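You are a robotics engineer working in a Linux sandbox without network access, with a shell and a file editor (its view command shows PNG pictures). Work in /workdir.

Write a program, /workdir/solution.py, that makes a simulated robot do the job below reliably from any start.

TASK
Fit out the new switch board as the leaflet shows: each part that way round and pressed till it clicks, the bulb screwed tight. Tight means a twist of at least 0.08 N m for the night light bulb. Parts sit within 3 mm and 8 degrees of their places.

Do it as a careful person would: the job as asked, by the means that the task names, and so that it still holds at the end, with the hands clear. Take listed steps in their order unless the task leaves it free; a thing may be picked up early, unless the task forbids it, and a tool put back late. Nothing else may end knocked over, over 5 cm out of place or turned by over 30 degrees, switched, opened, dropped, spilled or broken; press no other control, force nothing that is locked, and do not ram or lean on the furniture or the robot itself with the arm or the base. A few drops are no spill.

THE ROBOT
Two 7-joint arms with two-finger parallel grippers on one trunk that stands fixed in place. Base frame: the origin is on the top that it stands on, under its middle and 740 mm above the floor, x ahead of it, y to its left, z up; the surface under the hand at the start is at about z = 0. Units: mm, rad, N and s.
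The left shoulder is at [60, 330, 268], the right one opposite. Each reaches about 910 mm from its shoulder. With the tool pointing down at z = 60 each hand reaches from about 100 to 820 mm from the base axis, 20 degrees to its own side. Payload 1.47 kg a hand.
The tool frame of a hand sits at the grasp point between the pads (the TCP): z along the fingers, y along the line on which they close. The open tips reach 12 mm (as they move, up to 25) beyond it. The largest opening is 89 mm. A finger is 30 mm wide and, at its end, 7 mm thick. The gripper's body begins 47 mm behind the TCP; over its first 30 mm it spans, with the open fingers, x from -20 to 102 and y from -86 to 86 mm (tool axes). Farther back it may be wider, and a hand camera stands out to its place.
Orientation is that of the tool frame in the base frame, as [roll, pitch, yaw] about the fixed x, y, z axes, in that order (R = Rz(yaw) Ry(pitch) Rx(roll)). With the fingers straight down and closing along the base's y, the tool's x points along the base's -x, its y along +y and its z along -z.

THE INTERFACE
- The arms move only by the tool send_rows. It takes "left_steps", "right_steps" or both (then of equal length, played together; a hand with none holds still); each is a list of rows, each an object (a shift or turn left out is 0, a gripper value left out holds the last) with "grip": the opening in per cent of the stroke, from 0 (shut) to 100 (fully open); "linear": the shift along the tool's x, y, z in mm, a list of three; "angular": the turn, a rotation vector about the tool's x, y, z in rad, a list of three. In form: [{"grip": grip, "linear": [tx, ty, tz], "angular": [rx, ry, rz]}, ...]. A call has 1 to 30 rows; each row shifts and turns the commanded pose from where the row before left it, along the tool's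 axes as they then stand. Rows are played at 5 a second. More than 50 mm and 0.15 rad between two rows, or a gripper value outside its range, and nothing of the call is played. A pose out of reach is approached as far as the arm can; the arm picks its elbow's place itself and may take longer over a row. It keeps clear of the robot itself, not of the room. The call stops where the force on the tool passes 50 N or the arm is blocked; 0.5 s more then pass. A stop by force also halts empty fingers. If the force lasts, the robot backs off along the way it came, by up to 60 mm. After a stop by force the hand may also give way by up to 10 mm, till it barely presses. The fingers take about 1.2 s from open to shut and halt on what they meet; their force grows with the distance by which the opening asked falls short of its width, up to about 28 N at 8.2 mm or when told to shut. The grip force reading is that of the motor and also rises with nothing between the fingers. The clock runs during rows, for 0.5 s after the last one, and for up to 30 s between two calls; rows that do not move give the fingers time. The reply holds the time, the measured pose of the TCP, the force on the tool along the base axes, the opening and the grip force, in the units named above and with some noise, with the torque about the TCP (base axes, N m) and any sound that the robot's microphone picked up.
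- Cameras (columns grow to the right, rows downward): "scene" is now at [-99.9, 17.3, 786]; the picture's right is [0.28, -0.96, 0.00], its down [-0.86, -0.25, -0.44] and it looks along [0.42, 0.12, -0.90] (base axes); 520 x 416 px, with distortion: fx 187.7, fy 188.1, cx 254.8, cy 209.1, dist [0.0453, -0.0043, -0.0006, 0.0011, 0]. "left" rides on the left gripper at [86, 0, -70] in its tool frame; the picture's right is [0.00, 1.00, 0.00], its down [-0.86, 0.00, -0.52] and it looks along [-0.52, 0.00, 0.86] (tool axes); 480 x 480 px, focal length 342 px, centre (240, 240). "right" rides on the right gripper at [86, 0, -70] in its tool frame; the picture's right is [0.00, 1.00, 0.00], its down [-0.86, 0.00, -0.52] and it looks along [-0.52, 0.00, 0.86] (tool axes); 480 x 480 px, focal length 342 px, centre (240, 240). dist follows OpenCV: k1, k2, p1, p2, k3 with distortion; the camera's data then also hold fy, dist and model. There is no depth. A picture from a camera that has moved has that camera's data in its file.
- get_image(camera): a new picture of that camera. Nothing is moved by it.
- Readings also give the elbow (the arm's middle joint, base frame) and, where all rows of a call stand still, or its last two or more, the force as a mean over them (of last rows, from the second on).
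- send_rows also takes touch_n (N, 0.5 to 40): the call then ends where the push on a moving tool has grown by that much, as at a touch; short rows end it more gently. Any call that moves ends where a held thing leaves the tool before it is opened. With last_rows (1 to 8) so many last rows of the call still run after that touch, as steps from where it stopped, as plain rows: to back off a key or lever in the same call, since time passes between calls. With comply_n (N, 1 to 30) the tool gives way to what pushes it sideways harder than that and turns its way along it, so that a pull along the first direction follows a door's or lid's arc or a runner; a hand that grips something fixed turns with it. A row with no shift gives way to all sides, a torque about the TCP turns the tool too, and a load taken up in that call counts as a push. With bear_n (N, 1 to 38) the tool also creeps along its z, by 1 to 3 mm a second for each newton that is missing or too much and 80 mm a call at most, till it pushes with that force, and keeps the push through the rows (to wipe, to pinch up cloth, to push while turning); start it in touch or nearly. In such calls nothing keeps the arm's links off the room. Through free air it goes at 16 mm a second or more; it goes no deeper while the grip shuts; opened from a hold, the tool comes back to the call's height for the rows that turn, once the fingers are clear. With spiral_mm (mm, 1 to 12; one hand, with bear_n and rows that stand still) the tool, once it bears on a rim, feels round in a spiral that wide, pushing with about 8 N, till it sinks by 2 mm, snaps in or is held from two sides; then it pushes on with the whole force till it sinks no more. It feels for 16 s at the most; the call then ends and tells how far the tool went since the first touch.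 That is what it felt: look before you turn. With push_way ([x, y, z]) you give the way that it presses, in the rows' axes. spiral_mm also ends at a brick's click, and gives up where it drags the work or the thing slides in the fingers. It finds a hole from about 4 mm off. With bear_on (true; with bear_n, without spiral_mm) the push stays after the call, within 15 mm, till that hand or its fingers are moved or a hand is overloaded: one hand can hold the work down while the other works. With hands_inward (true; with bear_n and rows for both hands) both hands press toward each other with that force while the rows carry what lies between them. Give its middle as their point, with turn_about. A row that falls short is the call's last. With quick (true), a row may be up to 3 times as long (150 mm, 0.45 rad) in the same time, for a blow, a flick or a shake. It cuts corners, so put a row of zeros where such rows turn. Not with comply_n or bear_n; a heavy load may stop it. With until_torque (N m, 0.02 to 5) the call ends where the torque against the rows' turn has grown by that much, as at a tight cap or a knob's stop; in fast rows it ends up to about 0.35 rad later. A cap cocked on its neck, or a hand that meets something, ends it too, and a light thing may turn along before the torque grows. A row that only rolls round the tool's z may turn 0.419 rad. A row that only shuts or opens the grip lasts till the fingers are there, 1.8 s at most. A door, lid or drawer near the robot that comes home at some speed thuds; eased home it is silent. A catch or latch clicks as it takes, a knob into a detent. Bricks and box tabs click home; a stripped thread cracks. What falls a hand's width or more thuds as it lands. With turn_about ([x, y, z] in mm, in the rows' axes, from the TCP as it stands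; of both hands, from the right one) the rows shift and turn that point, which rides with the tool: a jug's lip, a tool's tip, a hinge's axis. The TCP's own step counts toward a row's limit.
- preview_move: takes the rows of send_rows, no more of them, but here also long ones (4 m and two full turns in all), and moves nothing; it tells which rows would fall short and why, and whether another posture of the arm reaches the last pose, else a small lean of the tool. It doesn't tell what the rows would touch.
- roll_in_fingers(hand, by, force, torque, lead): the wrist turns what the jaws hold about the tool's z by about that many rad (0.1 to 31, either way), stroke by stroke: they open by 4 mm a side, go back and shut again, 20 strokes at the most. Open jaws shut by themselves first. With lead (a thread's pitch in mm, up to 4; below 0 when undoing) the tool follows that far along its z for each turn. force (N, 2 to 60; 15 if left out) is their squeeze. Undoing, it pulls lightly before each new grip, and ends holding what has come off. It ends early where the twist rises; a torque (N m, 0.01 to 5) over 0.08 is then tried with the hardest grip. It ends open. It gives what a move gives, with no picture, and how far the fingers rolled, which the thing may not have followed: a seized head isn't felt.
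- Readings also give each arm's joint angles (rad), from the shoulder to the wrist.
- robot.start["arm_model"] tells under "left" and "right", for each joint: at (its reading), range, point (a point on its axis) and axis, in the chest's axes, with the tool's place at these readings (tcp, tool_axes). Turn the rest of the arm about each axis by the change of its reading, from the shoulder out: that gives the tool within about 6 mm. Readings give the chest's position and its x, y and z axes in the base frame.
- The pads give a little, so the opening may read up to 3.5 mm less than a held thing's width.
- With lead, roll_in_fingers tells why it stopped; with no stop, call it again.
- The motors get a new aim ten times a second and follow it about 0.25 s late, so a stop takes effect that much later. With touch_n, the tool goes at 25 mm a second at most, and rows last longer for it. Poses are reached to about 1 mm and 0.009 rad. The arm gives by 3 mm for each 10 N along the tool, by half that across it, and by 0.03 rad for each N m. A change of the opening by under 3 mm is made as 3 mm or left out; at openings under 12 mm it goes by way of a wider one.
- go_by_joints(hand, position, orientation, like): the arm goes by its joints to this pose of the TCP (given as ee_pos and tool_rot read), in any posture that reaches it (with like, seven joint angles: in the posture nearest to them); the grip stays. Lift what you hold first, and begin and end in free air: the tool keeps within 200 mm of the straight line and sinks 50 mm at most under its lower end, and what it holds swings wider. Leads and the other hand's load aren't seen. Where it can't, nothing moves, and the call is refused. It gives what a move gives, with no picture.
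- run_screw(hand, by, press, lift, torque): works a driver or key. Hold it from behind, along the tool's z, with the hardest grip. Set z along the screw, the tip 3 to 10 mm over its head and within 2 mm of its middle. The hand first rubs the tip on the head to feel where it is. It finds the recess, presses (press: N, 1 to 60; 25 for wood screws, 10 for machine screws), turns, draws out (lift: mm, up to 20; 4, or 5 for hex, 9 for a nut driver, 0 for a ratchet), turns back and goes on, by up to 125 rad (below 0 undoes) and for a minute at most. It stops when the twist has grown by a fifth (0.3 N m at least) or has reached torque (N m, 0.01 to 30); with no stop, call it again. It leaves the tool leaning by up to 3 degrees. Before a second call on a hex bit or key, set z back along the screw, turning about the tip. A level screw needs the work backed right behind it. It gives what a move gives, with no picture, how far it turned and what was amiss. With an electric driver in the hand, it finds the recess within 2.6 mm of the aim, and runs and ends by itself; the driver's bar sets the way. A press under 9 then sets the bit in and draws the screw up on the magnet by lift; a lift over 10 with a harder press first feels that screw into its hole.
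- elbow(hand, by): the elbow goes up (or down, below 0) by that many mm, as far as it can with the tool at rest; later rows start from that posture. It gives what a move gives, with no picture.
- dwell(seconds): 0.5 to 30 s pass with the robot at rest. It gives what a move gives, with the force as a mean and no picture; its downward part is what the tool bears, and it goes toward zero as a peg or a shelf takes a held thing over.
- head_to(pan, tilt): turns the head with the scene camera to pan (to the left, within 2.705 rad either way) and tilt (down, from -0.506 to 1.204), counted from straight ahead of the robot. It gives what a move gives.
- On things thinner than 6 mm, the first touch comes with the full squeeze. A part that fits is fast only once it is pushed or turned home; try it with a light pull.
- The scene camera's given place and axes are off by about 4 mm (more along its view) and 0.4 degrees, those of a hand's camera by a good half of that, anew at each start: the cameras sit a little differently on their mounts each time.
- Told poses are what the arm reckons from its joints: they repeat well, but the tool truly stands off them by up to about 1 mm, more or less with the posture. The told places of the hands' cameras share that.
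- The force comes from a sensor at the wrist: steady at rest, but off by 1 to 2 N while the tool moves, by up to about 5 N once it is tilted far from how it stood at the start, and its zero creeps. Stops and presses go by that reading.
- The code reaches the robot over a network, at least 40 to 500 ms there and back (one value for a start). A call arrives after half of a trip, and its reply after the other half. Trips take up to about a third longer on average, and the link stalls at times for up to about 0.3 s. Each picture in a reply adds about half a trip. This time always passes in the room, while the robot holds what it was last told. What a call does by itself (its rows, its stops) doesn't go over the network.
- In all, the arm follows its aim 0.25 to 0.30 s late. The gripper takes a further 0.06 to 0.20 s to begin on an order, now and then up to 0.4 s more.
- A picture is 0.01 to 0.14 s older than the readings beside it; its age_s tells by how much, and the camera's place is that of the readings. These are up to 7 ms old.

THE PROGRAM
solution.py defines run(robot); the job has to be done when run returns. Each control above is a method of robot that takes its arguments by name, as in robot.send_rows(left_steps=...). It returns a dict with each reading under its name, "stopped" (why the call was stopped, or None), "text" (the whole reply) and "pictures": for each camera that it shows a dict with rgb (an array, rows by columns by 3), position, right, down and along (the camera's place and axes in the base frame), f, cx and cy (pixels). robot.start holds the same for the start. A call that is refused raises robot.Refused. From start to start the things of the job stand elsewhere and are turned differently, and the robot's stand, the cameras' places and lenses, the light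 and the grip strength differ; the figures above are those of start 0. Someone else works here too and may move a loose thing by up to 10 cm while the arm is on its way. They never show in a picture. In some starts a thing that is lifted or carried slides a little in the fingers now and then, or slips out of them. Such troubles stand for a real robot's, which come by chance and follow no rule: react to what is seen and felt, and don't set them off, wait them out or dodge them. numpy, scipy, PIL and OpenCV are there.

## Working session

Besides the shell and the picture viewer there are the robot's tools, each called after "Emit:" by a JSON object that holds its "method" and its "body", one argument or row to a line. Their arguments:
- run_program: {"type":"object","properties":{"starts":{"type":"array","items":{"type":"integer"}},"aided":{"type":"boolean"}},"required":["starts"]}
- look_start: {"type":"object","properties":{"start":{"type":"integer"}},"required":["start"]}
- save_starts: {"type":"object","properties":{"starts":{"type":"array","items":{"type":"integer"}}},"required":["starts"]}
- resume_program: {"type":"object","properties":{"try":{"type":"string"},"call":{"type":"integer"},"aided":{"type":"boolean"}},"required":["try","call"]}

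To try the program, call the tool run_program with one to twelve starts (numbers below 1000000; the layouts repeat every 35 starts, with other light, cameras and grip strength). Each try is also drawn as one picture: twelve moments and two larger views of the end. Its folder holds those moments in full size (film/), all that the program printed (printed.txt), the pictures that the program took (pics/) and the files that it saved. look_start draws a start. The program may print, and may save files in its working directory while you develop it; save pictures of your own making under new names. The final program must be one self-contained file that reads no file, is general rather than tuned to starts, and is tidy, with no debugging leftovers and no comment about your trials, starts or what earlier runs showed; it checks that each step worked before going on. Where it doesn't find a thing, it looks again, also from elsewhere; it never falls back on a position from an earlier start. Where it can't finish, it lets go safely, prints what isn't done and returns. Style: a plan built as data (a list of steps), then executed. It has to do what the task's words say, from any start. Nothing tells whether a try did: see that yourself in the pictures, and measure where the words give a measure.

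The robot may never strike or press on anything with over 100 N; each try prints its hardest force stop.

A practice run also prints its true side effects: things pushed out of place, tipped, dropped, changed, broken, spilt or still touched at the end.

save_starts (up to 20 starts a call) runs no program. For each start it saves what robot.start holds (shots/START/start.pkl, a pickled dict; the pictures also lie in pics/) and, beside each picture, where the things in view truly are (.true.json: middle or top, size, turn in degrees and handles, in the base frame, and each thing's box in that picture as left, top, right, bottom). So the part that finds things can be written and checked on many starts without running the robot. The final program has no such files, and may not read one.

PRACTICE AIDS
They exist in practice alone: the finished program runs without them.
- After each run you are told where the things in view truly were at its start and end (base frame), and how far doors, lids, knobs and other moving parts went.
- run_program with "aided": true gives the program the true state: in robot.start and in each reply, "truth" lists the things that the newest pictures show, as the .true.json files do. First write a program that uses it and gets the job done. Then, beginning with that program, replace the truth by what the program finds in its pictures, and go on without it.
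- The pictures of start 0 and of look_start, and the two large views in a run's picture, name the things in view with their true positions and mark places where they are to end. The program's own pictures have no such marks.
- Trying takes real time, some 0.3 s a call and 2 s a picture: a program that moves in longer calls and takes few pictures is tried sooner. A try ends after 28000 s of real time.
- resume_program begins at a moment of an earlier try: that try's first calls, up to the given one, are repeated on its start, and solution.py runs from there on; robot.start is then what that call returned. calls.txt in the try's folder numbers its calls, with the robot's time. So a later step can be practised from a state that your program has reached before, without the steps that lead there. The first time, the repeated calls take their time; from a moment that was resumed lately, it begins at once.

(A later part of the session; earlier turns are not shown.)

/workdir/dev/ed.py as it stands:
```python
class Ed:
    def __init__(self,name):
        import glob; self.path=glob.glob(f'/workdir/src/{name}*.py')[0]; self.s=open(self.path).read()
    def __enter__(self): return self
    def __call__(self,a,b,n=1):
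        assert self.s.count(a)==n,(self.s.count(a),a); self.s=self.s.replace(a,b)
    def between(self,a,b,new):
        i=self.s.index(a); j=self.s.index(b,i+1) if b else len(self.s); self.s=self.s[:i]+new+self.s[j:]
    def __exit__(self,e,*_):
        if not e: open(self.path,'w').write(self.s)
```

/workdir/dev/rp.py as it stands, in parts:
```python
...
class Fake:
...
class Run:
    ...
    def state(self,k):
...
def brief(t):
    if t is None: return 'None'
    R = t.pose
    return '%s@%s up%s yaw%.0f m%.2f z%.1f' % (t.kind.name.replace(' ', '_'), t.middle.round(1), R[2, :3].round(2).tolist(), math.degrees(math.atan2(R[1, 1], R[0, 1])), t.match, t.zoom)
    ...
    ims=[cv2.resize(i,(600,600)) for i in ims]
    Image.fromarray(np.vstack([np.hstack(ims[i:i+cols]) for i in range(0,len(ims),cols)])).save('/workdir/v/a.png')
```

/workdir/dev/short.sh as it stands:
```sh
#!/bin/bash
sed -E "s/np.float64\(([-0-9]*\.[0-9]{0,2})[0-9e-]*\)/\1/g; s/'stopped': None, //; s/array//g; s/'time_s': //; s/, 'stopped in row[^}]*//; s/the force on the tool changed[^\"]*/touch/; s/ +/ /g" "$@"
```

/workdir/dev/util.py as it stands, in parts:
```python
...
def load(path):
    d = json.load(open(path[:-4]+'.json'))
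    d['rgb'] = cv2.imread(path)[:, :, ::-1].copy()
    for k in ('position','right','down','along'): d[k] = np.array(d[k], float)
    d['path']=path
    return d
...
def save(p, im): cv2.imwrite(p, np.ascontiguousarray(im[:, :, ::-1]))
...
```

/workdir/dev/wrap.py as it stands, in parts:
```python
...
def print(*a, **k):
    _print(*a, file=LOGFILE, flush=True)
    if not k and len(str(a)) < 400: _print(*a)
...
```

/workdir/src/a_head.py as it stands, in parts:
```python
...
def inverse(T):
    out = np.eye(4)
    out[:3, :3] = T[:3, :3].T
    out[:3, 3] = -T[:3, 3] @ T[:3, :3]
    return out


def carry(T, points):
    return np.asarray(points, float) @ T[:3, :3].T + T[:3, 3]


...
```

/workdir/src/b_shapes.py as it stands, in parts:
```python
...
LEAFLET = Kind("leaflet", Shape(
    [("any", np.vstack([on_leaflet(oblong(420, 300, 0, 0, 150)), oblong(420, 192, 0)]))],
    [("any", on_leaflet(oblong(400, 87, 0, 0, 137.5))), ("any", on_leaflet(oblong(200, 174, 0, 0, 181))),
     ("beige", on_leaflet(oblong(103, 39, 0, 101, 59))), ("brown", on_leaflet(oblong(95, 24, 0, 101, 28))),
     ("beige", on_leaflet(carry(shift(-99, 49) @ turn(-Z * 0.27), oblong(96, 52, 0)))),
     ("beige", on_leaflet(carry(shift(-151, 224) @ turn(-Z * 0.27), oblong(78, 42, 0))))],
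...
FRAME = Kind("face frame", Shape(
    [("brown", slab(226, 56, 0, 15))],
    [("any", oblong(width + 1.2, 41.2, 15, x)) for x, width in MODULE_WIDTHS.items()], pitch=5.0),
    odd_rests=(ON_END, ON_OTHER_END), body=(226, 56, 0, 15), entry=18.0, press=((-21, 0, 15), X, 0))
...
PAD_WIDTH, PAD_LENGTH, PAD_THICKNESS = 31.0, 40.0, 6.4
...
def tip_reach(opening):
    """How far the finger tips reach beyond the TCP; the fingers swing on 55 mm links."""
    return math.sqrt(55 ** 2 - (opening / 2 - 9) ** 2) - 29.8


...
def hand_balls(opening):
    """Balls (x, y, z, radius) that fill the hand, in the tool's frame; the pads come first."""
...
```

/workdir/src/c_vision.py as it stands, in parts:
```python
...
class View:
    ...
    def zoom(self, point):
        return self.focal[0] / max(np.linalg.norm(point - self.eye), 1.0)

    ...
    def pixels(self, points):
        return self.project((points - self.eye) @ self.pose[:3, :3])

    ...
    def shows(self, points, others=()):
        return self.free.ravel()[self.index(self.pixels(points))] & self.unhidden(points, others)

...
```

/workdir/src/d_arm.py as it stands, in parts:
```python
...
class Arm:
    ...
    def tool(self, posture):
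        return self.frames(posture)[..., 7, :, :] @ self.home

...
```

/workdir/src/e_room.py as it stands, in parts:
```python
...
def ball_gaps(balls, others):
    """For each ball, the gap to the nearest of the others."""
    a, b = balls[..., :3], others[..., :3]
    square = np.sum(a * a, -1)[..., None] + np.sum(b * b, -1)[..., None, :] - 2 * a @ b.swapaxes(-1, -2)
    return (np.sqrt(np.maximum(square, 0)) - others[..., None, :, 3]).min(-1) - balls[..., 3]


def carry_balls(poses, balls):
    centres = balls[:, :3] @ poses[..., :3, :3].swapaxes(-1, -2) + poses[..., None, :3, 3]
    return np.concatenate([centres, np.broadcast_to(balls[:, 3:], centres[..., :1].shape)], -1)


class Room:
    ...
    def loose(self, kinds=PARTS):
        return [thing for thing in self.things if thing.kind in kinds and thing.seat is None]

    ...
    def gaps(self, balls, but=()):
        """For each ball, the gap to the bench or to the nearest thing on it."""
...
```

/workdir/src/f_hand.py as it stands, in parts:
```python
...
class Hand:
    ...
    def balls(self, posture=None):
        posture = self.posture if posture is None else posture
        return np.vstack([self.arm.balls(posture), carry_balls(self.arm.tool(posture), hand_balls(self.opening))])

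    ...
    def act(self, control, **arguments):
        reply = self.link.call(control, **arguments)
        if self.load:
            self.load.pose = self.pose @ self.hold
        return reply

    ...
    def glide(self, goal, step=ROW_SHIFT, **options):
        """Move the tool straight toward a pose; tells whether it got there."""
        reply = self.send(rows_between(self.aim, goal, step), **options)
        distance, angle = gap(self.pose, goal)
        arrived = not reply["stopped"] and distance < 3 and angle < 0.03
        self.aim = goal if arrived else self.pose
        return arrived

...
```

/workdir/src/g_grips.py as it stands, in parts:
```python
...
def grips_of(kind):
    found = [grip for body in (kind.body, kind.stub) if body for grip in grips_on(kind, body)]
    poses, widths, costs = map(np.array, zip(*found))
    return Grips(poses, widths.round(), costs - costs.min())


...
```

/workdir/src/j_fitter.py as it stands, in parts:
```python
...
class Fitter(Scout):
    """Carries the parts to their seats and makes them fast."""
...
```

```bash
cd /workdir && dev/lg.sh 18.8 "frame" 0 2000 | grep -v "<confirm\|<inspect\|>pick\|refit" | cut -c1-200 | head -70; grep -n "REFUSED" runs/018_start8/log.txt | sed -n '8,20p;100,104p'; cat dev/lg.sh
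```

```text
===== fit the face frame
 #318 t590 l 1 {'grip': 100} [-138.6 -174. 164.4] F [-0.2 0.1 0.1] w 88.8 
 #319 pic65 left cpu0
 identify 1461 face_frame@[ -58.8 -175. 7.5] up[0.0, 0.0, 1.0] yaw-1 m0.85 z1.3 829 face_frame@[ -58.7 -173.5 7.5] up[0.0, 0.0, 1.0] yaw179 m0.60 z1.2
 <plan_move Move left cost6.8 w56 open70/70 lean15/15 
 #323 pic66 left cpu0
 #324 t604 l 1 {'grip': 79} [ -58.9 -189.4 91.7] F [-0.1 -0.4 -0.2] w 69.9 
 #325 t606 l 1 [ -58.7 -189.2 81.5] F [ 0.1 -0.3 0.1] w 69.9 
 #326 t608 l 2 {'touch_n': 6.0} [ -58.6 -188.7 29.4] F [ 0.2 -0.3 -0.1] w 69.9 
 #327 t610 l 1 {'grip': 0} [ -58.8 -189.4 29.4] F [-0.2 -0.2 -0.1] w 56.1 
 #328 pic67 left cpu0
 took [ 0. -0. 0.] [-0.1 0.1 0.2]deg (e0.67 c0.58 s0.71)
 #329 t612 l 1 {'touch_n': 15} [ -58.5 -188.9 44.1] F [-0.1 -0.3 -0.6] w 56.1 
 #330 t613 l 2 [ -58.8 -189. 91. ] F [ 0.1 -0.2 -0.8] w 56.1 
fit the face frame: the left arm was stopped: stopped (left hand): the held thing left the tool; the commanded pose is now the measured one
 >back_off
 #335 t633 l 3 [ 169.2 -170.4 149.1] F [ 0. 0. -0.4] w 0.0 
backing off: the face frame has slipped out of the fingers
 >sweep [ 175.4 -165.1 0. ]
 #339 t642 l 1 {'grip': 100} [ 69.6 -124.6 344.8] F [ 0.1 -0.4 -0.2] w 88.8 
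 #340 pic68 left cpu0
 <review 
 - fan_speed_knob@[ 210.4 -159.2 8.5] up[0.0, 0.0, 1.0] yaw105 m0.93 z1.6
 <notice 
 + face_frame@[ 162.7 -252.9 7.5] up[0.0, 0.0, 1.0] yaw-116 m0.83 z0.7
 #345 pic69 left cpu0
 identify 1299 face_frame@[ 162.3 -250.7 7.5] up[0.0, 0.0, 1.0] yaw-116 m0.80 z1.3 843 face_frame@[ 163.2 -251.2 7.5] up[0.0, 0.0, 1.0] yaw64 m0.61 z1.3
 <plan_move Move left cost8.2 w56 open70/70 lean15/15 
 #354 t673 l 1 [ 167.3 -247.4 94.3] F [ 0.2 -0.2 -0.1] w 88.8 
 #355 t675 l 1 [ 167.3 -247.4 94.3] F [ 0.2 -0.4 -0.2] w 88.8 
 #356 t677 l 1 [ 167.3 -247.4 94.3] F [ 0.2 -0.4 -0.2] w 88.8 
 #357 t680 l 1 [ 167.3 -247.4 94.3] F [ 0.2 -0.3 -0.5] w 88.8 
 #358 t682 l 1 [ 167.4 -247.4 94.3] F [ 0.2 -0.1 -0.4] w 88.8 
 #359 t684 l 1 [ 167.4 -247.4 94.3] F [ 0.1 -0.5 -0.5] w 88.8 
 #360 t686 l 1 [ 167.3 -247.4 94.3] F [ 0.2 -0.4 -0.3] w 88.8 
 #361 t688 l 1 [ 167.4 -247.4 94.3] F [ 0.4 -0.4 -0.4] w 88.8 
 #362 t690 l 1 [ 167.4 -247.4 94.3] F [ 0.1 -0.2 -0.3] w 88.8 
 #363 t692 l 1 [ 167.4 -247.4 94.3] F [ 0.1 -0.2 -0.2] w 88.8 
 #364 t695 l 1 [ 167.4 -247.4 94.3] F [ 0.2 -0.4 -0.3] w 88.8 
 #365 t697 l 1 [ 167.3 -247.4 94.3] F [ 0.2 -0.2 -0.3] w 88.8 
 #366 t699 l 1 [ 167.4 -247.4 94.3] F [ 0.3 -0.4 -0.3] w 88.8 
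 #367 t701 l 1 [ 167.4 -247.4 94.3] F [ 0.2 -0.2 -0.3] w 88.8 
 #368 t703 l 1 [ 167.4 -247.4 94.3] F [ 0.2 -0.1 -0.3] w 88.8 
 #369 t706 l 1 [ 167.4 -247.4 94.3] F [ 0.3 -0.2 -0.3] w 88.8 
 #370 t708 l 1 [ 167.4 -247.4 94.3] F [ 0.2 -0.4 -0.2] w 88.8 
 #371 t710 l 1 [ 167.3 -247.4 94.3] F [ 0.1 -0.1 -0.1] w 88.8 
 #372 t712 l 1 [ 167.4 -247.4 94.3] F [ 0.2 -0.2 -0.3] w 88.8 
fit the face frame: there is no clear way for the left arm
 >back_off
 #373 t713 l 3 [ 167.6 -247.4 155.4] F [ 0.4 -0.2 -0.4] w 88.8 
 #378 pic70 left cpu0
 identify 1428 face_frame@[ 162.2 -251.9 7.5] up[0.0, 0.0, 1.0] yaw-116 m0.85 z1.3 907 face_frame@[ 162.9 -252.3 7.5] up[0.0, 0.0, 1.0] yaw64 m0.63 z1.3
 #383 pic71 left cpu0
 identify 2448 face_frame@[ 163. -252. 7.5] up[0.0, 0.0, 1.0] yaw-116 m0.77 z1.3 1274 face_frame@[ 163.1 -252. 7.5] up[0.0, 0.0, 1.0] yaw64 m0.52 z1.3
 <plan_move Move left cost7.5 w56 open70/70 lean15/15 
 #392 t763 l 1 [ 171.2 -253. 90. ] F [ 0.3 -0.2 -0.4] w 88.8 
 #393 t765 l 1 [ 171.2 -253. 90. ] F [ 0.1 -0.3 -0.4] w 88.8 
 #394 t767 l 1 [ 171.2 -253. 90. ] F [ 0.2 -0.2 -0.3] w 88.8 
 #395 t769 l 1 [ 171.2 -253. 90. ] F [ 0.1 -0.1 -0.2] w 88.8 
 #396 t772 l 1 [ 171.2 -253. 90. ] F [ 0.3 -0.2 -0.1] w 88.8 
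 #397 t774 l 1 [ 171.2 -253. 90. ] F [ 0.2 -0.1 -0.1] w 88.8 
 #398 t776 l 1 [ 171.2 -253. 90. ] F [ 0.3 -0.2 -0.4] w 88.8 
 #399 t778 l 1 [ 171.2 -253. 90. ] F [ 0.3 -0.1 -0.4] w 88.8 
 #400 t780 l 1 [ 171.2 -253. 90. ] F [ 0.2 0. -0.2] w 88.8 
 #401 t782 l 1 [ 171.2 -253. 90. ] F [ 0.1 0.1 -0.2] w 88.8 
 #402 t785 l 1 [ 171.2 -253. 90. ] F [ 0.2 0. -0.2] w 88.8 
 #403 t787 l 1 [ 171.2 -253. 90. ] F [ 0.1 0.1 -0.3] w 88.8 
 #404 t789 l 1 [ 171.2 -253. 90. ] F [ 0.3 0. -0.2] w 88.8 
 #405 t791 l 1 [ 171.2 -253. 90. ] F [ 0.1 0. -0.2] w 88.8 
 #406 t794 l 1 [ 171.2 -253. 90. ] F [ 0.3 0. -0.2] w 88.8 
291: REFUSED it found no way there; n [0.11, -0.58, -1.76, 2.88, -2.28, -0.29, 0.67] [0.89, -0.3, -0.59, 2.74, -1.26, 0.69, 0.06]
344: REFUSED it found no way there; n [0.6, -0.4, -0.55, 2.92, 0.69, 0.3, 2.3] [1.88, 0.32, -0.85, 2.43, 2.56, -0.77, 2.31]
503: REFUSED it found no way there; n [1.59, 0.12, -0.21, 2.3, 0.04, 0.73, 0.35] [-0.06, -0.47, 0.43, 3.0, -1.74, -0.51, -0.03]
505: REFUSED it found no way there; n [0.79, -0.17, 0.08, 2.65, -0.87, 0.11, 0.18] [-0.06, -0.47, 0.43, 3.0, -1.74, -0.51, -0.03]
639:   REFUSED it found no way there; n [1.57, 0.11, -0.28, 2.31, 0.28, 0.91, 0.64] [1.5, 0.71, -0.25, 1.43, 0.38, 1.23, 0.67]
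641:   REFUSED it found no way there; n [1.52, 0.41, -0.24, 1.87, 0.32, 1.07, 0.66] [1.5, 0.71, -0.25, 1.43, 0.38, 1.23, 0.67]
643:   REFUSED it found no way there; n [1.49, 0.56, -0.22, 1.65, 0.33, 1.14, 0.68] [1.5, 0.71, -0.25, 1.43, 0.38, 1.23, 0.67]
645:   REFUSED it found no way there; n [1.47, 0.63, -0.2, 1.54, 0.34, 1.18, 0.68] [1.5, 0.71, -0.25, 1.43, 0.38, 1.23, 0.67]
647:   REFUSED it found no way there; n [1.46, 0.66, -0.2, 1.48, 0.34, 1.2, 0.69] [1.5, 0.71, -0.25, 1.43, 0.38, 1.23, 0.67]
648:   REFUSED it found no way there; n [1.46, 0.66, -0.2, 1.48, 0.34, 1.2, 0.69] [1.48, 0.69, -0.22, 1.46, 0.36, 1.21, 0.68]
649:   REFUSED it found no way there; n [1.46, 0.66, -0.2, 1.48, 0.34, 1.2, 0.69] [1.49, 0.69, -0.23, 1.45, 0.36, 1.22, 0.67]
651:   REFUSED it found no way there; n [1.46, 0.68, -0.2, 1.47, 0.34, 1.2, 0.69] [1.5, 0.71, -0.25, 1.43, 0.38, 1.23, 0.67]
652:   REFUSED it found no way there; n [1.46, 0.68, -0.2, 1.47, 0.34, 1.2, 0.69] [1.48, 0.69, -0.22, 1.45, 0.36, 1.22, 0.68]
748:   REFUSED it found no way there; n [1.46, 0.68, -0.2, 1.47, 0.34, 1.2, 0.69] [1.48, 0.69, -0.22, 1.45, 0.36, 1.22, 0.68]
749:   REFUSED it found no way there; n [1.46, 0.68, -0.2, 1.47, 0.34, 1.2, 0.69] [1.49, 0.7, -0.23, 1.44, 0.36, 1.22, 0.68]
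750:   REFUSED it found no way there; n [1.46, 0.68, -0.2, 1.47, 0.34, 1.2, 0.69] [1.47, 0.68, -0.21, 1.46, 0.35, 1.21, 0.69]
751:   REFUSED it found no way there; n [1.46, 0.68, -0.2, 1.47, 0.34, 1.2, 0.69] [1.47, 0.68, -0.2, 1.46, 0.34, 1.21, 0.69]
753:   REFUSED it found no way there; n [1.46, 0.68, -0.2, 1.47, 0.34, 1.2, 0.69] [1.5, 0.71, -0.25, 1.43, 0.38, 1.23, 0.67]
#!/bin/bash
# lg.sh run.start step-regex [from] [count]
d=/workdir/runs/$(printf %03d ${1%.*})_start${1#*.}
awk -v pat="$2" '/^=====/{p=($0~pat)} p' $d/log.txt | grep -v "REFUSED\|go_b\|>look_at\|>inspect" | /workdir/dev/short.sh | sed -E "s/Rating\(score=([0-9.-]*), edges=/(e/; s/, colours=/ c/; s/, shown=/ s/; s/'bear_n': //; s/, 'comply_n': 3//; s/send //" | cut -c1-${W:-170} | tail -n +${3:-1} | head -${4:-50}
```

View /workdir/runs/018_start8/film.png

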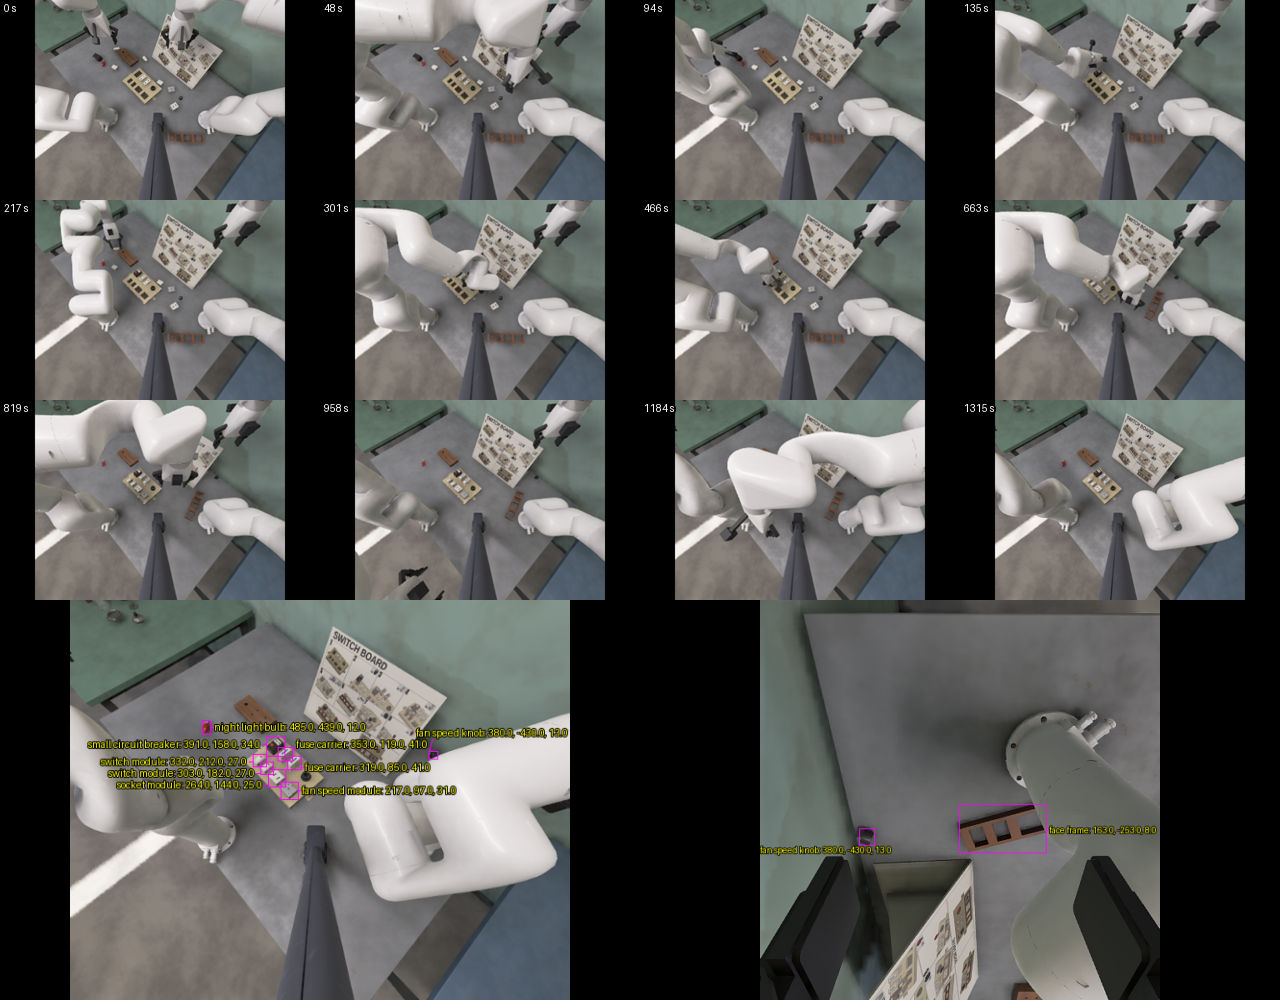

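```bash
cd /workdir && grep -n -A12 "#330 " runs/018_start8/log.txt | cut -c1-200; grep -A14 "#295 " runs/018_start17/log.txt | grep -v REF | cut -c1-200; grep -B6 -A3 "#123 " runs/018_start12/log.txt | grep -v REF | cut -c1-200; sed -n '/^ *33[0-5]/p' runs/018_start8/calls.txt | cut -c1-330 | head; cat src/h_seeing.py
```

```text
605:   #330 t613 l send 2  [ -58.8 -189.    91. ] F [ 0.1 -0.2 -0.8] w 56.1   
606- #331 t627 l go_b   [-148.3 -188.9   65.7] F [ 0.  -0.2 -0.9] w 56.1   cpu12
607- #332 t629 l go_b   [ -69.6 -224.6  131. ] F [ 0.1 -0.2 -1.1] w 56.1   
608- #333 t630 l go_b   [  14.5 -174.5   93.6] F [ 0.3 -0.2 -1. ] w 56.1   
609- #334 t632 l go_b   [ 174.6 -169.6   86.6] F [ 5.5 -0.6 -0.4] w 36.3  STOP stopped (left hand): the held thing left the tool; the commanded pose  
610-fit the face frame: the left arm was stopped: stopped (left hand): the held thing left the tool; the commanded pose is now the measured one
611- >back_off
612-   #335 t633 l send 3  [ 169.2 -170.4  149.1] F [ 0.   0.  -0.4] w 0.0   
613-backing off: the face frame has slipped out of the fingers
614- >sweep [ 175.4 -165.1    0. ]
615-   >look_at [ 167.4 -124.8   14.6]
616-     #336 t634 r go_b   [ 320.4 -290.9  380.2] F [-0.7  0.5  0. ] w 88.8   
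617-     #337 t637 l go_b   [183.9 -50.  246.1] F [-0.5  0.   0.1] w 0.0   
   #295 t544 r send 1 {'grip': 0} [ 491.4 -496.    28.8] F [-0.5 -0.3  1. ] w 56.0   
   #296 pic63 right cpu0
   took [-0.4 -0.5 -0.1] [ 0.1 -0.2 -0. ]deg Rating(score=np.float64(535.5248817807096), edges=np.float64(0.6892619964572019), colours=np.float64(0.6680945819732542), shown=np.float64(0.71641791044776
   #297 t546 r send 1 {'touch_n': 15} [ 490.7 -496.8   43.1] F [-0.3 -0.5 -0.5] w 56.0   
   #298 t547 r send 2  [ 490.1 -495.9   90.3] F [-0.3 -0.1 -0.4] w 56.0   
 #299 t550 r go_b   [ 512.  -445.   149.7] F [-0.3 -0.3  0. ] w 24.4  STOP stopped (right hand): the held thing left the tool; the commanded pose 
fit the face frame: the right arm was stopped: stopped (right hand): the held thing left the tool; the commanded pose is now the measured one
 >back_off
backing off: the face frame has slipped out of the fingers
 >sweep [ 523.3 -451.1    0. ]
   >look_at [ 522.5 -467.3   15.3]
     #300 t552 r go_b   [ 521.9 -565.3  345.3] F [-0.3 -0.4  0. ] w 0.0   
     #301 t554 r send 1 {'grip': 100} [ 522.  -565.3  344.9] F [-0.5 -0.5  0.2] w 88.3   
     #302 pic64 right cpu0
   #119 t213 l send 1 {'grip': 0} [440.2 447.3  32. ] F [ 0.3 -0.1  0.4] w 40.0   
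   #120 pic30 left cpu0
   took [-0.   0.2 -0.4] [0.1 0.1 0.2]deg Rating(score=np.float64(211.67064734976276), edges=np.float64(0.7818650259794143), colours=np.float64(0.20894180525801334), shown=np.float64(1.0))
   #121 t214 l send 1 {'touch_n': 15} [440.2 447.   46.6] F [0.4 0.2 0.1] w 40.0   
   #122 t215 l send 2  [439.9 447.   93.5] F [ 0.6 -0.3  0. ] w 40.0   
 #123 t217 l go_b   [419.5 398.2  77.9] F [ 0.8 -0.1  0.5] w 9.6  STOP stopped (left hand): the held thing left the tool; the commanded pose  
fit the left switch module: the left arm was stopped: stopped (left hand): the held thing left the tool; the commanded pose is now the measured one
 >back_off
   #124 t218 l send 3  [419.4 398.6 139.8] F [ 0.2 -0.3  0.4] w 0.0   
330 613.3 s send_rows
331 626.9 s go_by_joints
332 628.8 s go_by_joints
333 630.2 s go_by_joints
334 631.6 s go_by_joints
335 633.1 s send_rows
# ---------------------------------------------------------------------------- recognising things

@dataclass
class Guess:
    score: float
    thing: Thing


def weigh(views, kind, pose, others):
    """The guess that a thing of this kind is at this pose, with the evidence of the views."""
    thing = Thing(kind, pose)
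    ratings = [rate(view, kind.shape, pose, others) for view in views]
    zooms = np.array([view.zoom(thing.middle) * rating.shown for view, rating in zip(views, ratings)])
    thing.zoom, thing.match = zooms.max(), zooms @ [rating.match for rating in ratings] / (zooms.sum() + 1e-6)
    return Guess(sum(rating.score for rating in ratings), thing)


def home_in(views, shape, pose, step, others=()):
    """From the best pose of a scan in steps of so many mm, the pose that fits best."""
    middle = carry(pose, shape.middle)
    near = [about(middle, Z * k * step / shape.radius) @ pose for k in np.linspace(-1.2, 1.2, 7)]
    return refine(views, shape, scan(views, shape, near, disc(1.3 * step, step / 4), step / 4, others)[0][1], FLAT, others)


def best_first(guesses):
    return sorted(guesses, key=lambda guess: -guess.score)


def find_board(views, room):
    """The best guess at the board, which is sought round the largest beige patches."""
    places = []
    for view in views:
        ground = view.ground_map(BOARD_TOP)
        labels, count = ndimage.label(grown(grown(view.colour("beige") > 0.3, 2), -2) & (room.inset(ground) > 0))
        for label in 1 + np.argsort(-np.bincount(labels.ravel(), minlength=count + 1)[1:])[:3]:
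            place = ground[labels == label].mean(0)
            if (labels == label).sum() > 2000 * view.zoom(place) ** 2:
                places += [place] * all(math.dist(place, other) > 50 for other in places)
    poses = [lying(BOARD, UPRIGHT, place, yaw) for place in places for yaw in np.radians(np.arange(0, 360, 10))]
    guesses = []
    for _, pose in scan(views, BOARD.shape, poses, disc(90, 12), 12)[:4]:
        for way_round in (UPRIGHT, turn(Z * np.pi)):
            guesses.append(weigh(views, BOARD, home_in(views, BOARD.shape, pose @ way_round, 12), ()))
    return best_first(guesses)[0].thing if guesses else None


def find_leaflet(views, room):
    """The best guess at the leaflet, which stands behind the board."""
    poses = [room.board.pose @ shift(0, 260) @ turn(Z * yaw) for yaw in np.radians(np.arange(-32, 33, 4))]
    shifts = np.array([room.board.pose[:3, :2] @ (x, y) for x in range(-420, 421, 12) for y in range(-108, 109, 12)])
    guesses = [weigh(views, LEAFLET, home_in(views, LEAFLET.shape, pose, 12, room.things), room.things)
               for _, pose in scan(views, LEAFLET.shape, poses, shifts, 12, room.things)[:4]]
    return best_first(guesses)[0].thing


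def strange_pixels(view, room):
    """The pixels that show something not yet known on the bench, the board or the block."""
    board, blocks = [room.board], room.loose([BLOCK])
    tinted = (abs(view.redness) > 0.13) | (abs(view.yellowness) > 0.16)
    on_bench = tinted | (view.contrast > 1.7 * view.faint) | (view.shade > 0.3) | (view.shade < -0.8)
    on_bench &= (room.inset(view.ground_map(0)) > 0) & ~view.cover(board + blocks, 3)
    beige = (view.yellowness > 0.1) & (view.redness < view.yellowness)
    fittings = view.cover(board, 3, ["white", "black"]) | (view.cover(board, 3, ["spot"]) & (view.shade < 0) & ~tinted)
    on_board = view.cover(board, -1) & ~beige & ~fittings
    on_block = view.cover(blocks, -2) & (view.colour("brown") < -0.5)
    strange = (on_bench | on_board | on_block) & view.free
    known = view.cover(room.others(*board, *blocks) + view.screens, 4) | view.cover(room.loose([LEAFLET]), 9)
    return ndimage.binary_fill_holes(grown(grown(strange & ~known, 2), -2)) & ~known


def floors_at(view, pixel, room):
    """The heights at which a thing that shows at this pixel may rest."""
    raised = BOARD.floors + BLOCK.floors
    return [0] + [height for height in raised if height in room.floors(view.ground(pixel, height + 15))]


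def recognise(views, pixel, room, kinds, rests):
    """Guesses, the best first, at which of the kinds shows at a pixel of the last view, lying as rests(kind) allows."""
    view, others, rough = views[-1], room.things, []
    for kind in kinds:
        shape = kind.shape
        near = view.index(pixel + disc(max(10, shape.radius / 4), 2)[:, :2] * view.zoom(view.ground(pixel, 15)))
        if view.colours[[shape.colour[0], SIDE_OF[shape.colour[0]]]][:, near].max(0).mean() < -0.7:
            continue
        step = max(3.0, shape.radius / 13)
        shifts = np.vstack([disc(0.75 * shape.radius, step) + view.ground(pixel, floor) - view.ground(pixel, 0)
                            for floor in floors_at(view, pixel, room)])
        for rest in rests(kind):
            place = view.ground(pixel, carry(lying(kind, rest, (0, 0), 0), shape.middle)[2])
            repeats = 1 if abs(rest[2, 2]) < 0.99 else kind.repeats or 100
            poses = [lying(kind, rest, place, yaw)
                     for yaw in np.arange(0, 2 * np.pi / repeats, min(0.21, 2 * step / shape.radius))]
            found = distinct(scan(views, shape, poses, shifts, step, others))
            rough += [(score, kind, pose, step) for score, pose in found[:4]]
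    guesses = []
    for _, kind, pose, step in sorted(rough, key=lambda entry: -entry[0])[:12]:
        pose = home_in(views, kind.shape, pose, step, others)
        guesses.append(weigh(views, kind, pose, others))
        if len(views) > 1:
            guesses.append(weigh(views, kind, refine(views, kind.shape, pose, TUMBLED, others), others))
            guesses[-1].score -= 0.12 * abs(guesses[-1].score)
    return best_first(guess for guess in guesses if room.has_room_for(guess.thing))


def distinct(ranked):
    """Those of the ranked (score, pose) that are turned well away from every better one."""
    kept = []
    for score, pose in ranked:
        if all(gap(pose, other)[1] > 0.5 for _, other in kept):
            kept.append((score, pose))
    return kept


def alike(a, b):
    """Whether two things are of a kind and turned much the same way."""
    if a.kind is not b.kind or not a.kind.repeats:
        return a.kind is b.kind and a.pose[:3, 2] @ b.pose[:3, 2] > 0.9
    return any(gap(a.pose, pose)[1] < 0.4 for pose in twins(b.kind, b.pose))


def twins(kind, pose):
    """The poses at which a thing looks as it does at the given one."""
    count = kind.repeats or 12
    return [pose @ turn(Z * 2 * np.pi * k / count) for k in range(count)]


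def refit(view, thing, room, reach, spread=FLAT):
    """The thing as this view shows it, sought within so many mm of where it was."""
    shape, others = thing.kind.shape, room.others(thing)
    step = max(reach / 6, 1.0)
    pose = scan([view], shape, [thing.pose], disc(reach, step), step, others)[0][1]
    pose = refine([view], shape, pose, spread, others)
    return pose, rate(view, shape, pose, others)


def review(view, room, but=()):
    """Check the known things against a view: place them better, or forget those that are gone or were a guess."""
    pose, rating = refit(view, room.board, room, 2, (2, 2, 0, 0, 0, 0.005))
    if rating.shown > 0.3 and rating.edges > 0.6:
        room.set_board(pose)
    for thing in room.loose((*PARTS, BLOCK)):
        if thing not in but and view.shows(carry(thing.pose, thing.kind.shape.corners)).any():
            pose, rating = refit(view, thing, room, 4)
            zoom = view.zoom(thing.middle) * rating.shown
            if rating.shown > 0.4 and zoom > 0.5 and rating.match < 0.25 or thing.zoom < min(zoom, 0.5):
                room.forget(thing)
            elif zoom > thing.zoom:
                thing.pose, thing.zoom, thing.match = pose, zoom, rating.match
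                if not room.credible(thing):
                    room.forget(thing)


def notice(view, room):
    """Seek the missing things among what the view shows and is not yet known."""
    first_survey = room.unknown > 0
    zoom = view.focal[0] / np.linalg.norm(view.ground_map(15) - view.eye, axis=-1)
    untried = zoom > 0.5
    for _ in range(20):
        if not room.missing():
            break
        depth = cv2.distanceTransform(strange_pixels(view, room).astype(np.uint8), cv2.DIST_L2, 3) * untried / zoom
        row, column = np.unravel_index(depth.argmax(), depth.shape)
        if depth[row, column] < 7:
            break
        untried &= np.hypot(*(np.indices(depth.shape).T - (row, column)).T) > 18 * zoom[row, column]
        kinds, rests = ((*PARTS, BLOCK), usual_rests) if first_survey else (room.missing(), all_rests)
        for guess in recognise([view], np.array([column, row]), room, kinds, rests)[:1]:
            if room.credible(guess.thing) and guess.thing.zoom > 0.25 * view.zoom(guess.thing.middle):
                room.things.append(guess.thing)


def identify(views, thing, room):
    """Guesses, the best first, at what the close views show where a thing seemed to be."""
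    pixel, shape = views[-1].pixels(thing.middle), thing.kind.shape
    guesses = [weigh(views, thing.kind, refine(views, shape, thing.pose, FLAT, room.things), room.things)]
    searches = [([thing.kind], all_rests), ([thing.kind] * (len(views) > 1), leaning_rests),
                ([kind for kind in room.missing(room.loose()) if kind not in (thing.kind, BLOCK)], all_rests)]
    for kinds, rests in searches:
        guesses = best_first(guesses + recognise(views, pixel, room, kinds, rests))
        if guesses[0].thing.match > 0.6:
            break
    return guesses
```

```bash
cd /workdir/dev && cat > t31.py <<'E'
from rp import *
R=Run('18.8')
f,v=R.state(69); room=f.room; h=f.hand
q=np.array([1.46, 0.68, -0.2, 1.47, 0.34, 1.2, 0.69])
for q in (q,np.array([1.5, 0.71, -0.25, 1.43, 0.38, 1.23, 0.67])):
    own=hand_balls(88.8); hb=carry_balls(h.arm.tool(q),own); g=ball_gaps(hb,h.other.balls()); k=g.argmin(); print(h.arm.tool(q)[:3,3],g.min(),own[k],hb[k], ball_gaps(h.arm.balls(q),h.other.balls()).min(), room.gaps(hb).min())
    ob=h.other.balls(); j=ball_gaps(ob,np.vstack([hb,h.arm.balls(q)])).argmin(); print(ob[j],j, h.arm.link[min(j,len(h.arm.link)-1)])
    ab=h.arm.balls(q); j=ball_gaps(ab,ob).argmin(); print(ab[j],h.arm.link[j])
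print(h.other.posture, h.other.parking)
print(carry(inverse(room.board.pose),(380,-430,13)))
ims=[]
for k in range(72,len(R.log)+1):
    f,v=R.state(k)
    P=np.array([380,-430,13.])
    if v.shows(P[None],f.room.loose([LEAFLET]))[0]: print(k,v.pixels(P),v.zoom(P))
E
python3 t31.py; grep -n "BENCH_\|inset" ../src/*.py | cut -c1-170
```

```text
[ 170.23 -247.04   91.08] 29.18726897622382 [  0.    80.4  -59.71  11.  ] [ 149.15 -326.23  148.64   11.  ] 36.80693030699365 34.30744219416967
[  60.  -330.2  161.7   50. ] 4 0
[ 229.31 -275.88  339.88   44.  ] 6
[ 165.5  -252.64   90.2 ] 24.239975269438773 [  0.    80.4  -59.71  11.  ] [ 144.04 -331.87  147.56   11.  ] 42.71270794366758 36.16016826424084
[  60.  -330.2  161.7   50. ] 4 0
[ 245.86 -187.58  334.63   42.  ] 5
[ 0.13 -0.7   0.01  2.2   0.01  1.64 -0.01] [ 0.15 -0.7   0.    2.2   0.    1.64  0.  ]
[335.26 445.29  13.36]
72 [424.68 316.02] 0.7367398941359432
75 [174.69 462.17] 0.366647551138153
83 [131.78 284.87] 0.6361723108187282
85 [426.02 320.22] 0.7372040956266788
94 [206.14 249.1 ] 0.7175435680202825
95 [192.76 444.4 ] 0.39937991793641164
97 [427.02 319.81] 0.7379730112241807
106 [226.7  266.98] 0.695248702732798
107 [192.06 442.89] 0.39871970702714926
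111 [ 50.27 323.93] 0.5336595131451446
119 [130.04 286.16] 0.6338055176422838
121 [428.15 319.68] 0.738719218564711
../src/e_room.py:19:BENCH_LOW, BENCH_HIGH = np.array([(-650, -360), (650, 440)])    # the bench's top, in the board's frame
../src/e_room.py:20:WALL = fixture("wall", [slab(4000, 200, 0, 1500, 0, BENCH_HIGH[1] + 100)])
../src/e_room.py:84:        grid = np.mgrid[BENCH_LOW[0]:BENCH_HIGH[0]:40, BENCH_LOW[1]:BENCH_HIGH[1]:40, 15:16]
../src/e_room.py:104:    def inset(self, points):
../src/e_room.py:109:        return np.minimum(local - BENCH_LOW, BENCH_HIGH - local).min(-1)
../src/e_room.py:125:        bare = view.free & (self.inset(view.ground_map(0)) > 0) & ~view.cover(self.things + view.screens, 3)
../src/f_hand.py:127:        if self.load and self.room.inset(places).min() < min(40, self.room.inset(self.pose[:3, 3]) - 20):
../src/g_grips.py:133:    space = np.minimum(room.space(spots), room.inset(spots) - 30) - kind.shape.radius
../src/g_grips.py:173:        if space(0.2 * end, 0.5 * end, end) > min(space(0), 3) - 1.5 and room.inset(thing.middle + end) > 40:
../src/h_seeing.py:34:        labels, count = ndimage.label(grown(grown(view.colour("beige") > 0.3, 2), -2) & (room.inset(ground) > 0))
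../src/h_seeing.py:61:    on_bench &= (room.inset(view.ground_map(0)) > 0) & ~view.cover(board + blocks, 3)
```

```bash
cd /workdir/dev && cat > t32.py <<'E'
from rp import *
ims=[]
for n,ks in (('18.8',(94,)),('18.7',(6,)),('18.17',(6,)),('18.2',(6,)),('18.11',(6,)),('18.16',(6,))):
  R=Run(n)
  for k in ks:
    if k==6: k=max(i+1 for i,e in enumerate(R.log) if e['camera']=='scene')
    f,v=R.state(k); B=f.room.board.pose
    xs=np.arange(-800,800,2.5); ys=np.arange(560,-480,-2.5)
    G=np.stack([*np.meshgrid(xs,ys),np.zeros((len(ys),len(xs)))],-1).reshape(-1,3)
    u=v.pixels(carry(B,G)).reshape(len(ys),len(xs),2).astype(np.float32)
    im=cv2.remap(v.rgb,u[...,0],u[...,1],cv2.INTER_LINEAR)
    for x in (-650,0,650):
      for y in (-360,440,460):
        cv2.circle(im,(int((x+800)/2.5),int((560-y)/2.5)),2,(255,0,0),-1)
    ims.append(im)
Image.fromarray(np.vstack([np.hstack(ims[i:i+2]) for i in (0,2,4)])).save('/workdir/v/a.png')
import glob
m=[]
for d in sorted(glob.glob('/workdir/runs/01[4678]*')):
    R=Run(os.path.basename(d).replace('_start','.')); f=Fitter(Fake(R.st))
    for e in R.log:
        f.link.reading=e['reading']
        for h in f.hands:
            own=hand_balls(h.opening); hb=carry_balls(h.arm.tool(h.posture),own); ab=h.arm.balls(h.posture)
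            m.append((ball_gaps(hb,ab[h.arm.link<1]).min(),ball_gaps(hb,ab[h.arm.link<4]).min(),ball_gaps(np.vstack([hb,ab]),h.other.balls()).min()))
print(np.sort(np.array(m),0)[:16].T)
E
python3 t32.py
```

```text
[[17.44 17.97 22.43 32.07 33.15 34.97 35.79 37.04 37.17 37.63 38.03 38.54 39.2  39.3  39.68 40.14]
 [17.44 17.97 22.43 28.58 30.66 30.82 30.95 31.24 32.07 32.36 33.15 33.58 34.78 34.88 34.97 35.79]
 [15.33 15.33 16.46 16.46 18.02 18.02 20.65 20.65 22.39 22.39 24.62 24.62 24.72 24.72 25.08 25.08]]
```

View /workdir/v/a.png

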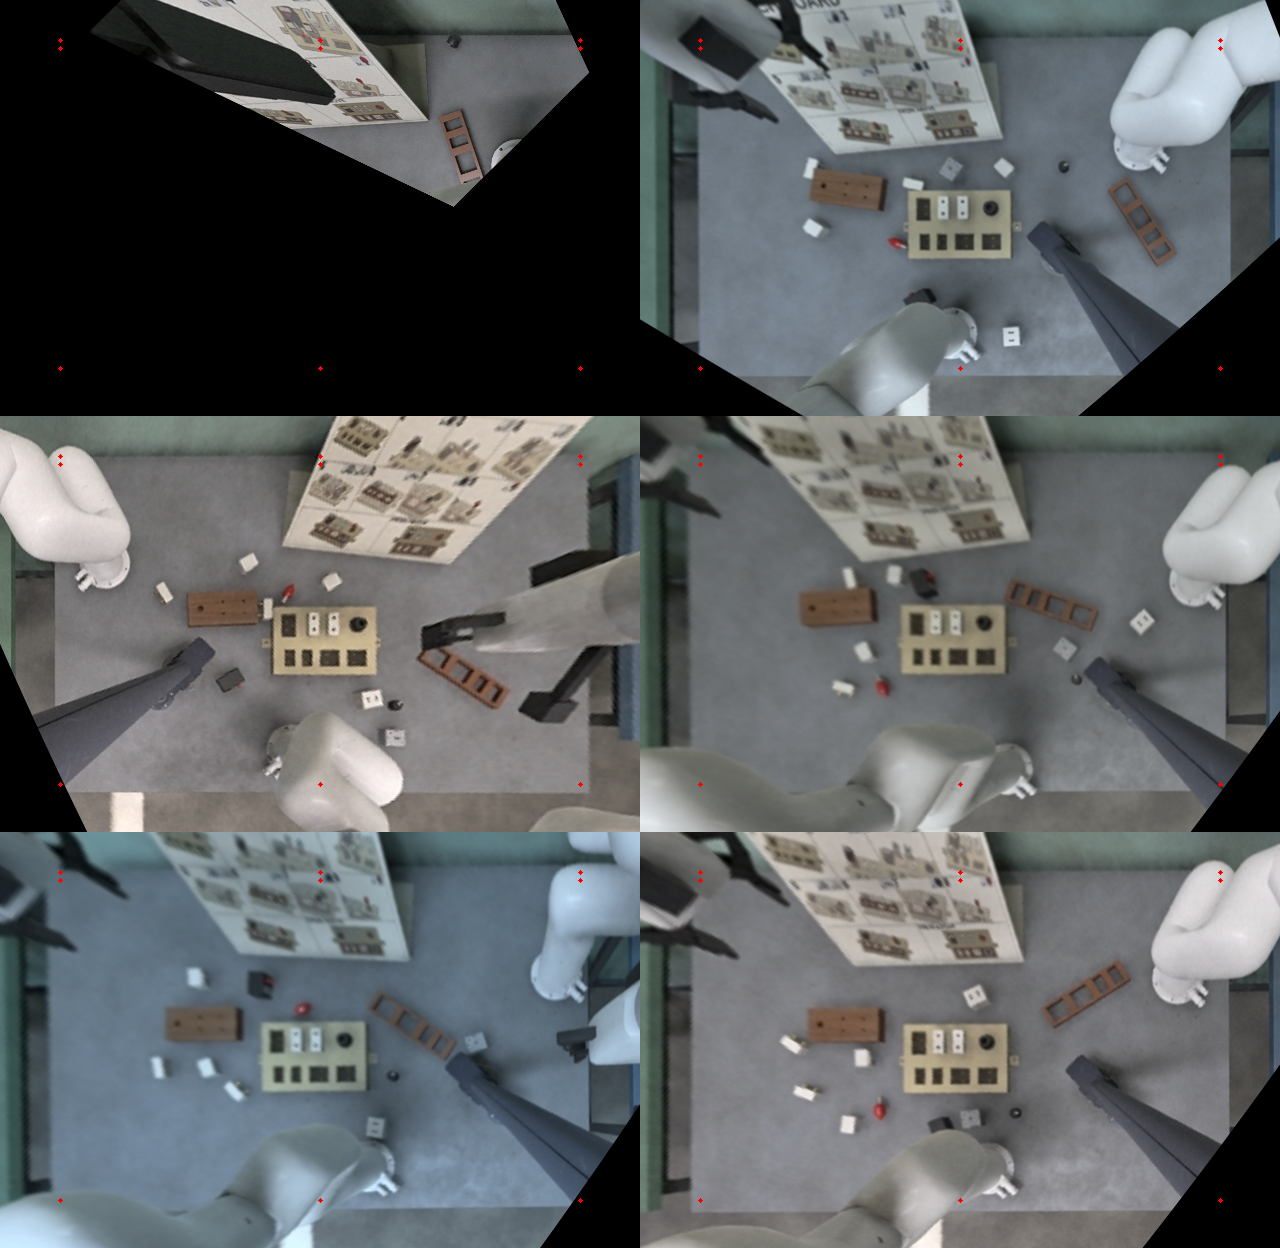

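```bash
cd /workdir/dev && cat > e_tmp.py <<'E'
from ed import Ed
with Ed('e_') as e:
    e("[(-650, -360), (650, 440)]","[(-660, -372), (660, 464)]")
with Ed('f_') as e:
    e.between('''        own = hand_balls(opening)
        if self.load:''','''    def act(''','''        own = hand_balls(opening)
        if self.load:
            edge = carry(self.hold, self.load.kind.shape.edge[::6])
            own = np.vstack([own, np.column_stack([edge, np.zeros(len(edge))])])
        hand, arm, link = carry_balls(self.arm.tool(postures), own), self.arm.balls(postures), self.arm.link
        outer, other = hand[:, own[:, 3] != PAD_THICKNESS / 2], self.other.balls(other_posture)[None]
        return np.minimum.reduce([
            self.room.gaps(np.concatenate([hand, arm[:, link > 1]], 1), [self.load]).min(1),
            (hand[..., 2] - hand[..., 3]).min(1) - self.room.unknown,
            ball_gaps(outer, other).min(1) - 25,
            ball_gaps(arm[:, link > 1], other).min(1) - 15,
            ball_gaps(outer, arm[:, link < 4]).min(1) - 10,
            2 * (ball_gaps(arm[:, link == 5], arm[:, link < 3]).min(1) - 16),
            ball_gaps(hand[:, own[:, 2] > -120], arm[:, (link == 4) | (link == 5)]).min(1)])

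''')
    e('''                self.glide(self.arm.tool(start + share * (goal - start)))
''','''                self.glide(self.arm.tool(start + share * (goal - start)))
            if abs(self.posture - start).max() < 0.01:
                break
''')
    e("sum(15 * (abs(first[:10] - end).max(1) < 0.7) for end in self.dead_ends)","sum(self.likeness(first[:10], end) for end in self.dead_ends)")
    e('''    def awkwardness(''','''    def likeness(self, postures, failed):
        """The cost of postures for being like one that has failed, in their joints or in the tool's place."""
        apart = np.linalg.norm((self.arm.tool(postures) - self.arm.tool(failed))[:, :3, 3], axis=1)
        return 4 * (abs(postures - failed).max(1) < 0.7) + 2 * (apart < 50)

    def awkwardness(''')
    e("# postures to which no way was found","# postures to or from which no way was found")
    e("        self.dead_ends.append(goal)\n","        self.dead_ends += [goal, self.posture] if self.load else [goal, goal]\n")
with Ed('g_') as e:
    e('''        for lean, aside, depth in itertools.product(np.radians(leans), asides, (-9, -7, -5, -2, 1, 4, 8)):
''','''        depths = (4,) if long else (-9, -7, -5, -2, 1, 4, 8)
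        for lean, aside, depth in itertools.product(np.radians(leans), asides, depths):
            depth -= long * abs(math.sin(lean)) * PAD_WIDTH / 2
''')
E
python3 e_tmp.py; cat > t33.py <<'E'
from rp import *
R=Run('18.7')
ks=[i+1 for i,e in enumerate(R.log) if any(d['load'] is not None and e['things'][d['load']][0]=='face frame' for d in e['hands'].values())]; print(ks)
f,v=R.state(ks[0]-2); room=f.room; th=room.loose([FRAME])[0]; print(brief(th))
G=grips_of(FRAME); print(len(G.poses)); 
for p,c in zip(G.poses,G.costs): print(carry(p,(0,0,tip_reach(56))),p[:3,2],p[:3,1],round(c,2))
E
python3 t33.py | head -40
```

```text
[60, 65, 77]
face_frame@[ -80.2 -198.     7.5] up[0.0, 0.0, 1.0] yaw78 m0.84 z1.3
1710
[ 0.   -0.    7.51] [-0.26  0.   -0.97] [0. 1. 0.] 0.7
[19.32 -0.    2.33] [-0.26  0.   -0.97] [0. 1. 0.] 1.38
[43.47 -0.   -4.14] [-0.26  0.   -0.97] [0. 1. 0.] 2.65
[ 72.45  -0.   -11.9 ] [-0.26  0.   -0.97] [0. 1. 0.] 4.81
[0.  0.  3.5] [ 0.  0. -1.] [0. 1. 0.] 0.0
[20.  -0.   3.5] [ 0.  0. -1.] [0. 1. 0.] 1.4
[-20.    0.    3.5] [ 0.  0. -1.] [0. 1. 0.] 1.4
[45.  -0.   3.5] [ 0.  0. -1.] [0. 1. 0.] 3.24
[-45.    0.    3.5] [ 0.  0. -1.] [0. 1. 0.] 3.24
[75.  -0.   3.5] [ 0.  0. -1.] [0. 1. 0.] 5.34
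[-75.    0.    3.5] [ 0.  0. -1.] [0. 1. 0.] 5.34
[-0.    0.    7.51] [ 0.26 -0.   -0.97] [0. 1. 0.] 0.7
[-19.32   0.     2.33] [ 0.26 -0.   -0.97] [0. 1. 0.] 1.38
[-43.47   0.    -4.14] [ 0.26 -0.   -0.97] [0. 1. 0.] 2.65
[-72.45   0.   -11.9 ] [ 0.26 -0.   -0.97] [0. 1. 0.] 4.81
[-0.    0.    7.51] [ 0.26 -0.   -0.97] [-0. -1.  0.] 0.7
[-19.32   0.     2.33] [ 0.26 -0.   -0.97] [-0. -1.  0.] 1.38
[-43.47   0.    -4.14] [ 0.26 -0.   -0.97] [-0. -1.  0.] 2.65
[-72.45   0.   -11.9 ] [ 0.26 -0.   -0.97] [-0. -1.  0.] 4.81
[0.  0.  3.5] [ 0.  0. -1.] [-0. -1.  0.] 0.0
[-20.    0.    3.5] [ 0.  0. -1.] [-0. -1.  0.] 1.4
[20.  -0.   3.5] [ 0.  0. -1.] [-0. -1.  0.] 1.4
[-45.    0.    3.5] [ 0.  0. -1.] [-0. -1.  0.] 3.24
[45.  -0.   3.5] [ 0.  0. -1.] [-0. -1.  0.] 3.24
[-75.    0.    3.5] [ 0.  0. -1.] [-0. -1.  0.] 5.34
[75.  -0.   3.5] [ 0.  0. -1.] [-0. -1.  0.] 5.34
[ 0.   -0.    7.51] [-0.26  0.   -0.97] [-0. -1.  0.] 0.7
[19.32 -0.    2.33] [-0.26  0.   -0.97] [-0. -1.  0.] 1.38
[43.47 -0.   -4.14] [-0.26  0.   -0.97] [-0. -1.  0.] 2.65
[ 72.45  -0.   -11.9 ] [-0.26  0.   -0.97] [-0. -1.  0.] 4.81
[-12.37   0.     7.5 ] [ 1. -0.  0.] [0. 0. 1.] 1.95
[-10.37   0.     7.5 ] [ 1. -0.  0.] [0. 0. 1.] 1.95
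[-8.37  0.    7.5 ] [ 1. -0.  0.] [0. 0. 1.] 1.95
[-5.37  0.    7.5 ] [ 1. -0.  0.] [0. 0. 1.] 1.95
[-2.37  0.    7.5 ] [ 1. -0.  0.] [0. 0. 1.] 1.95
[ 0.63 -0.    7.5 ] [ 1. -0.  0.] [0. 0. 1.] 1.95
[ 4.63 -0.    7.5 ] [ 1. -0.  0.] [0. 0. 1.] 1.95Traceback (most recent call last):
  File "/workdir/dev/t33.py", line 6, in <module>
    for p,c in zip(G.poses,G.costs): print(carry(p,(0,0,tip_reach(56))),p[:3,2],p[:3,1],round(c,2))
                                     ~~~~~^^^^^^^^^^^^^^^^^^^^^^^^^^^^^^^^^^^^^^^^^^^^^^^^^^^^^^^^^
BrokenPipeError: [Errno 32] Broken pipe
```

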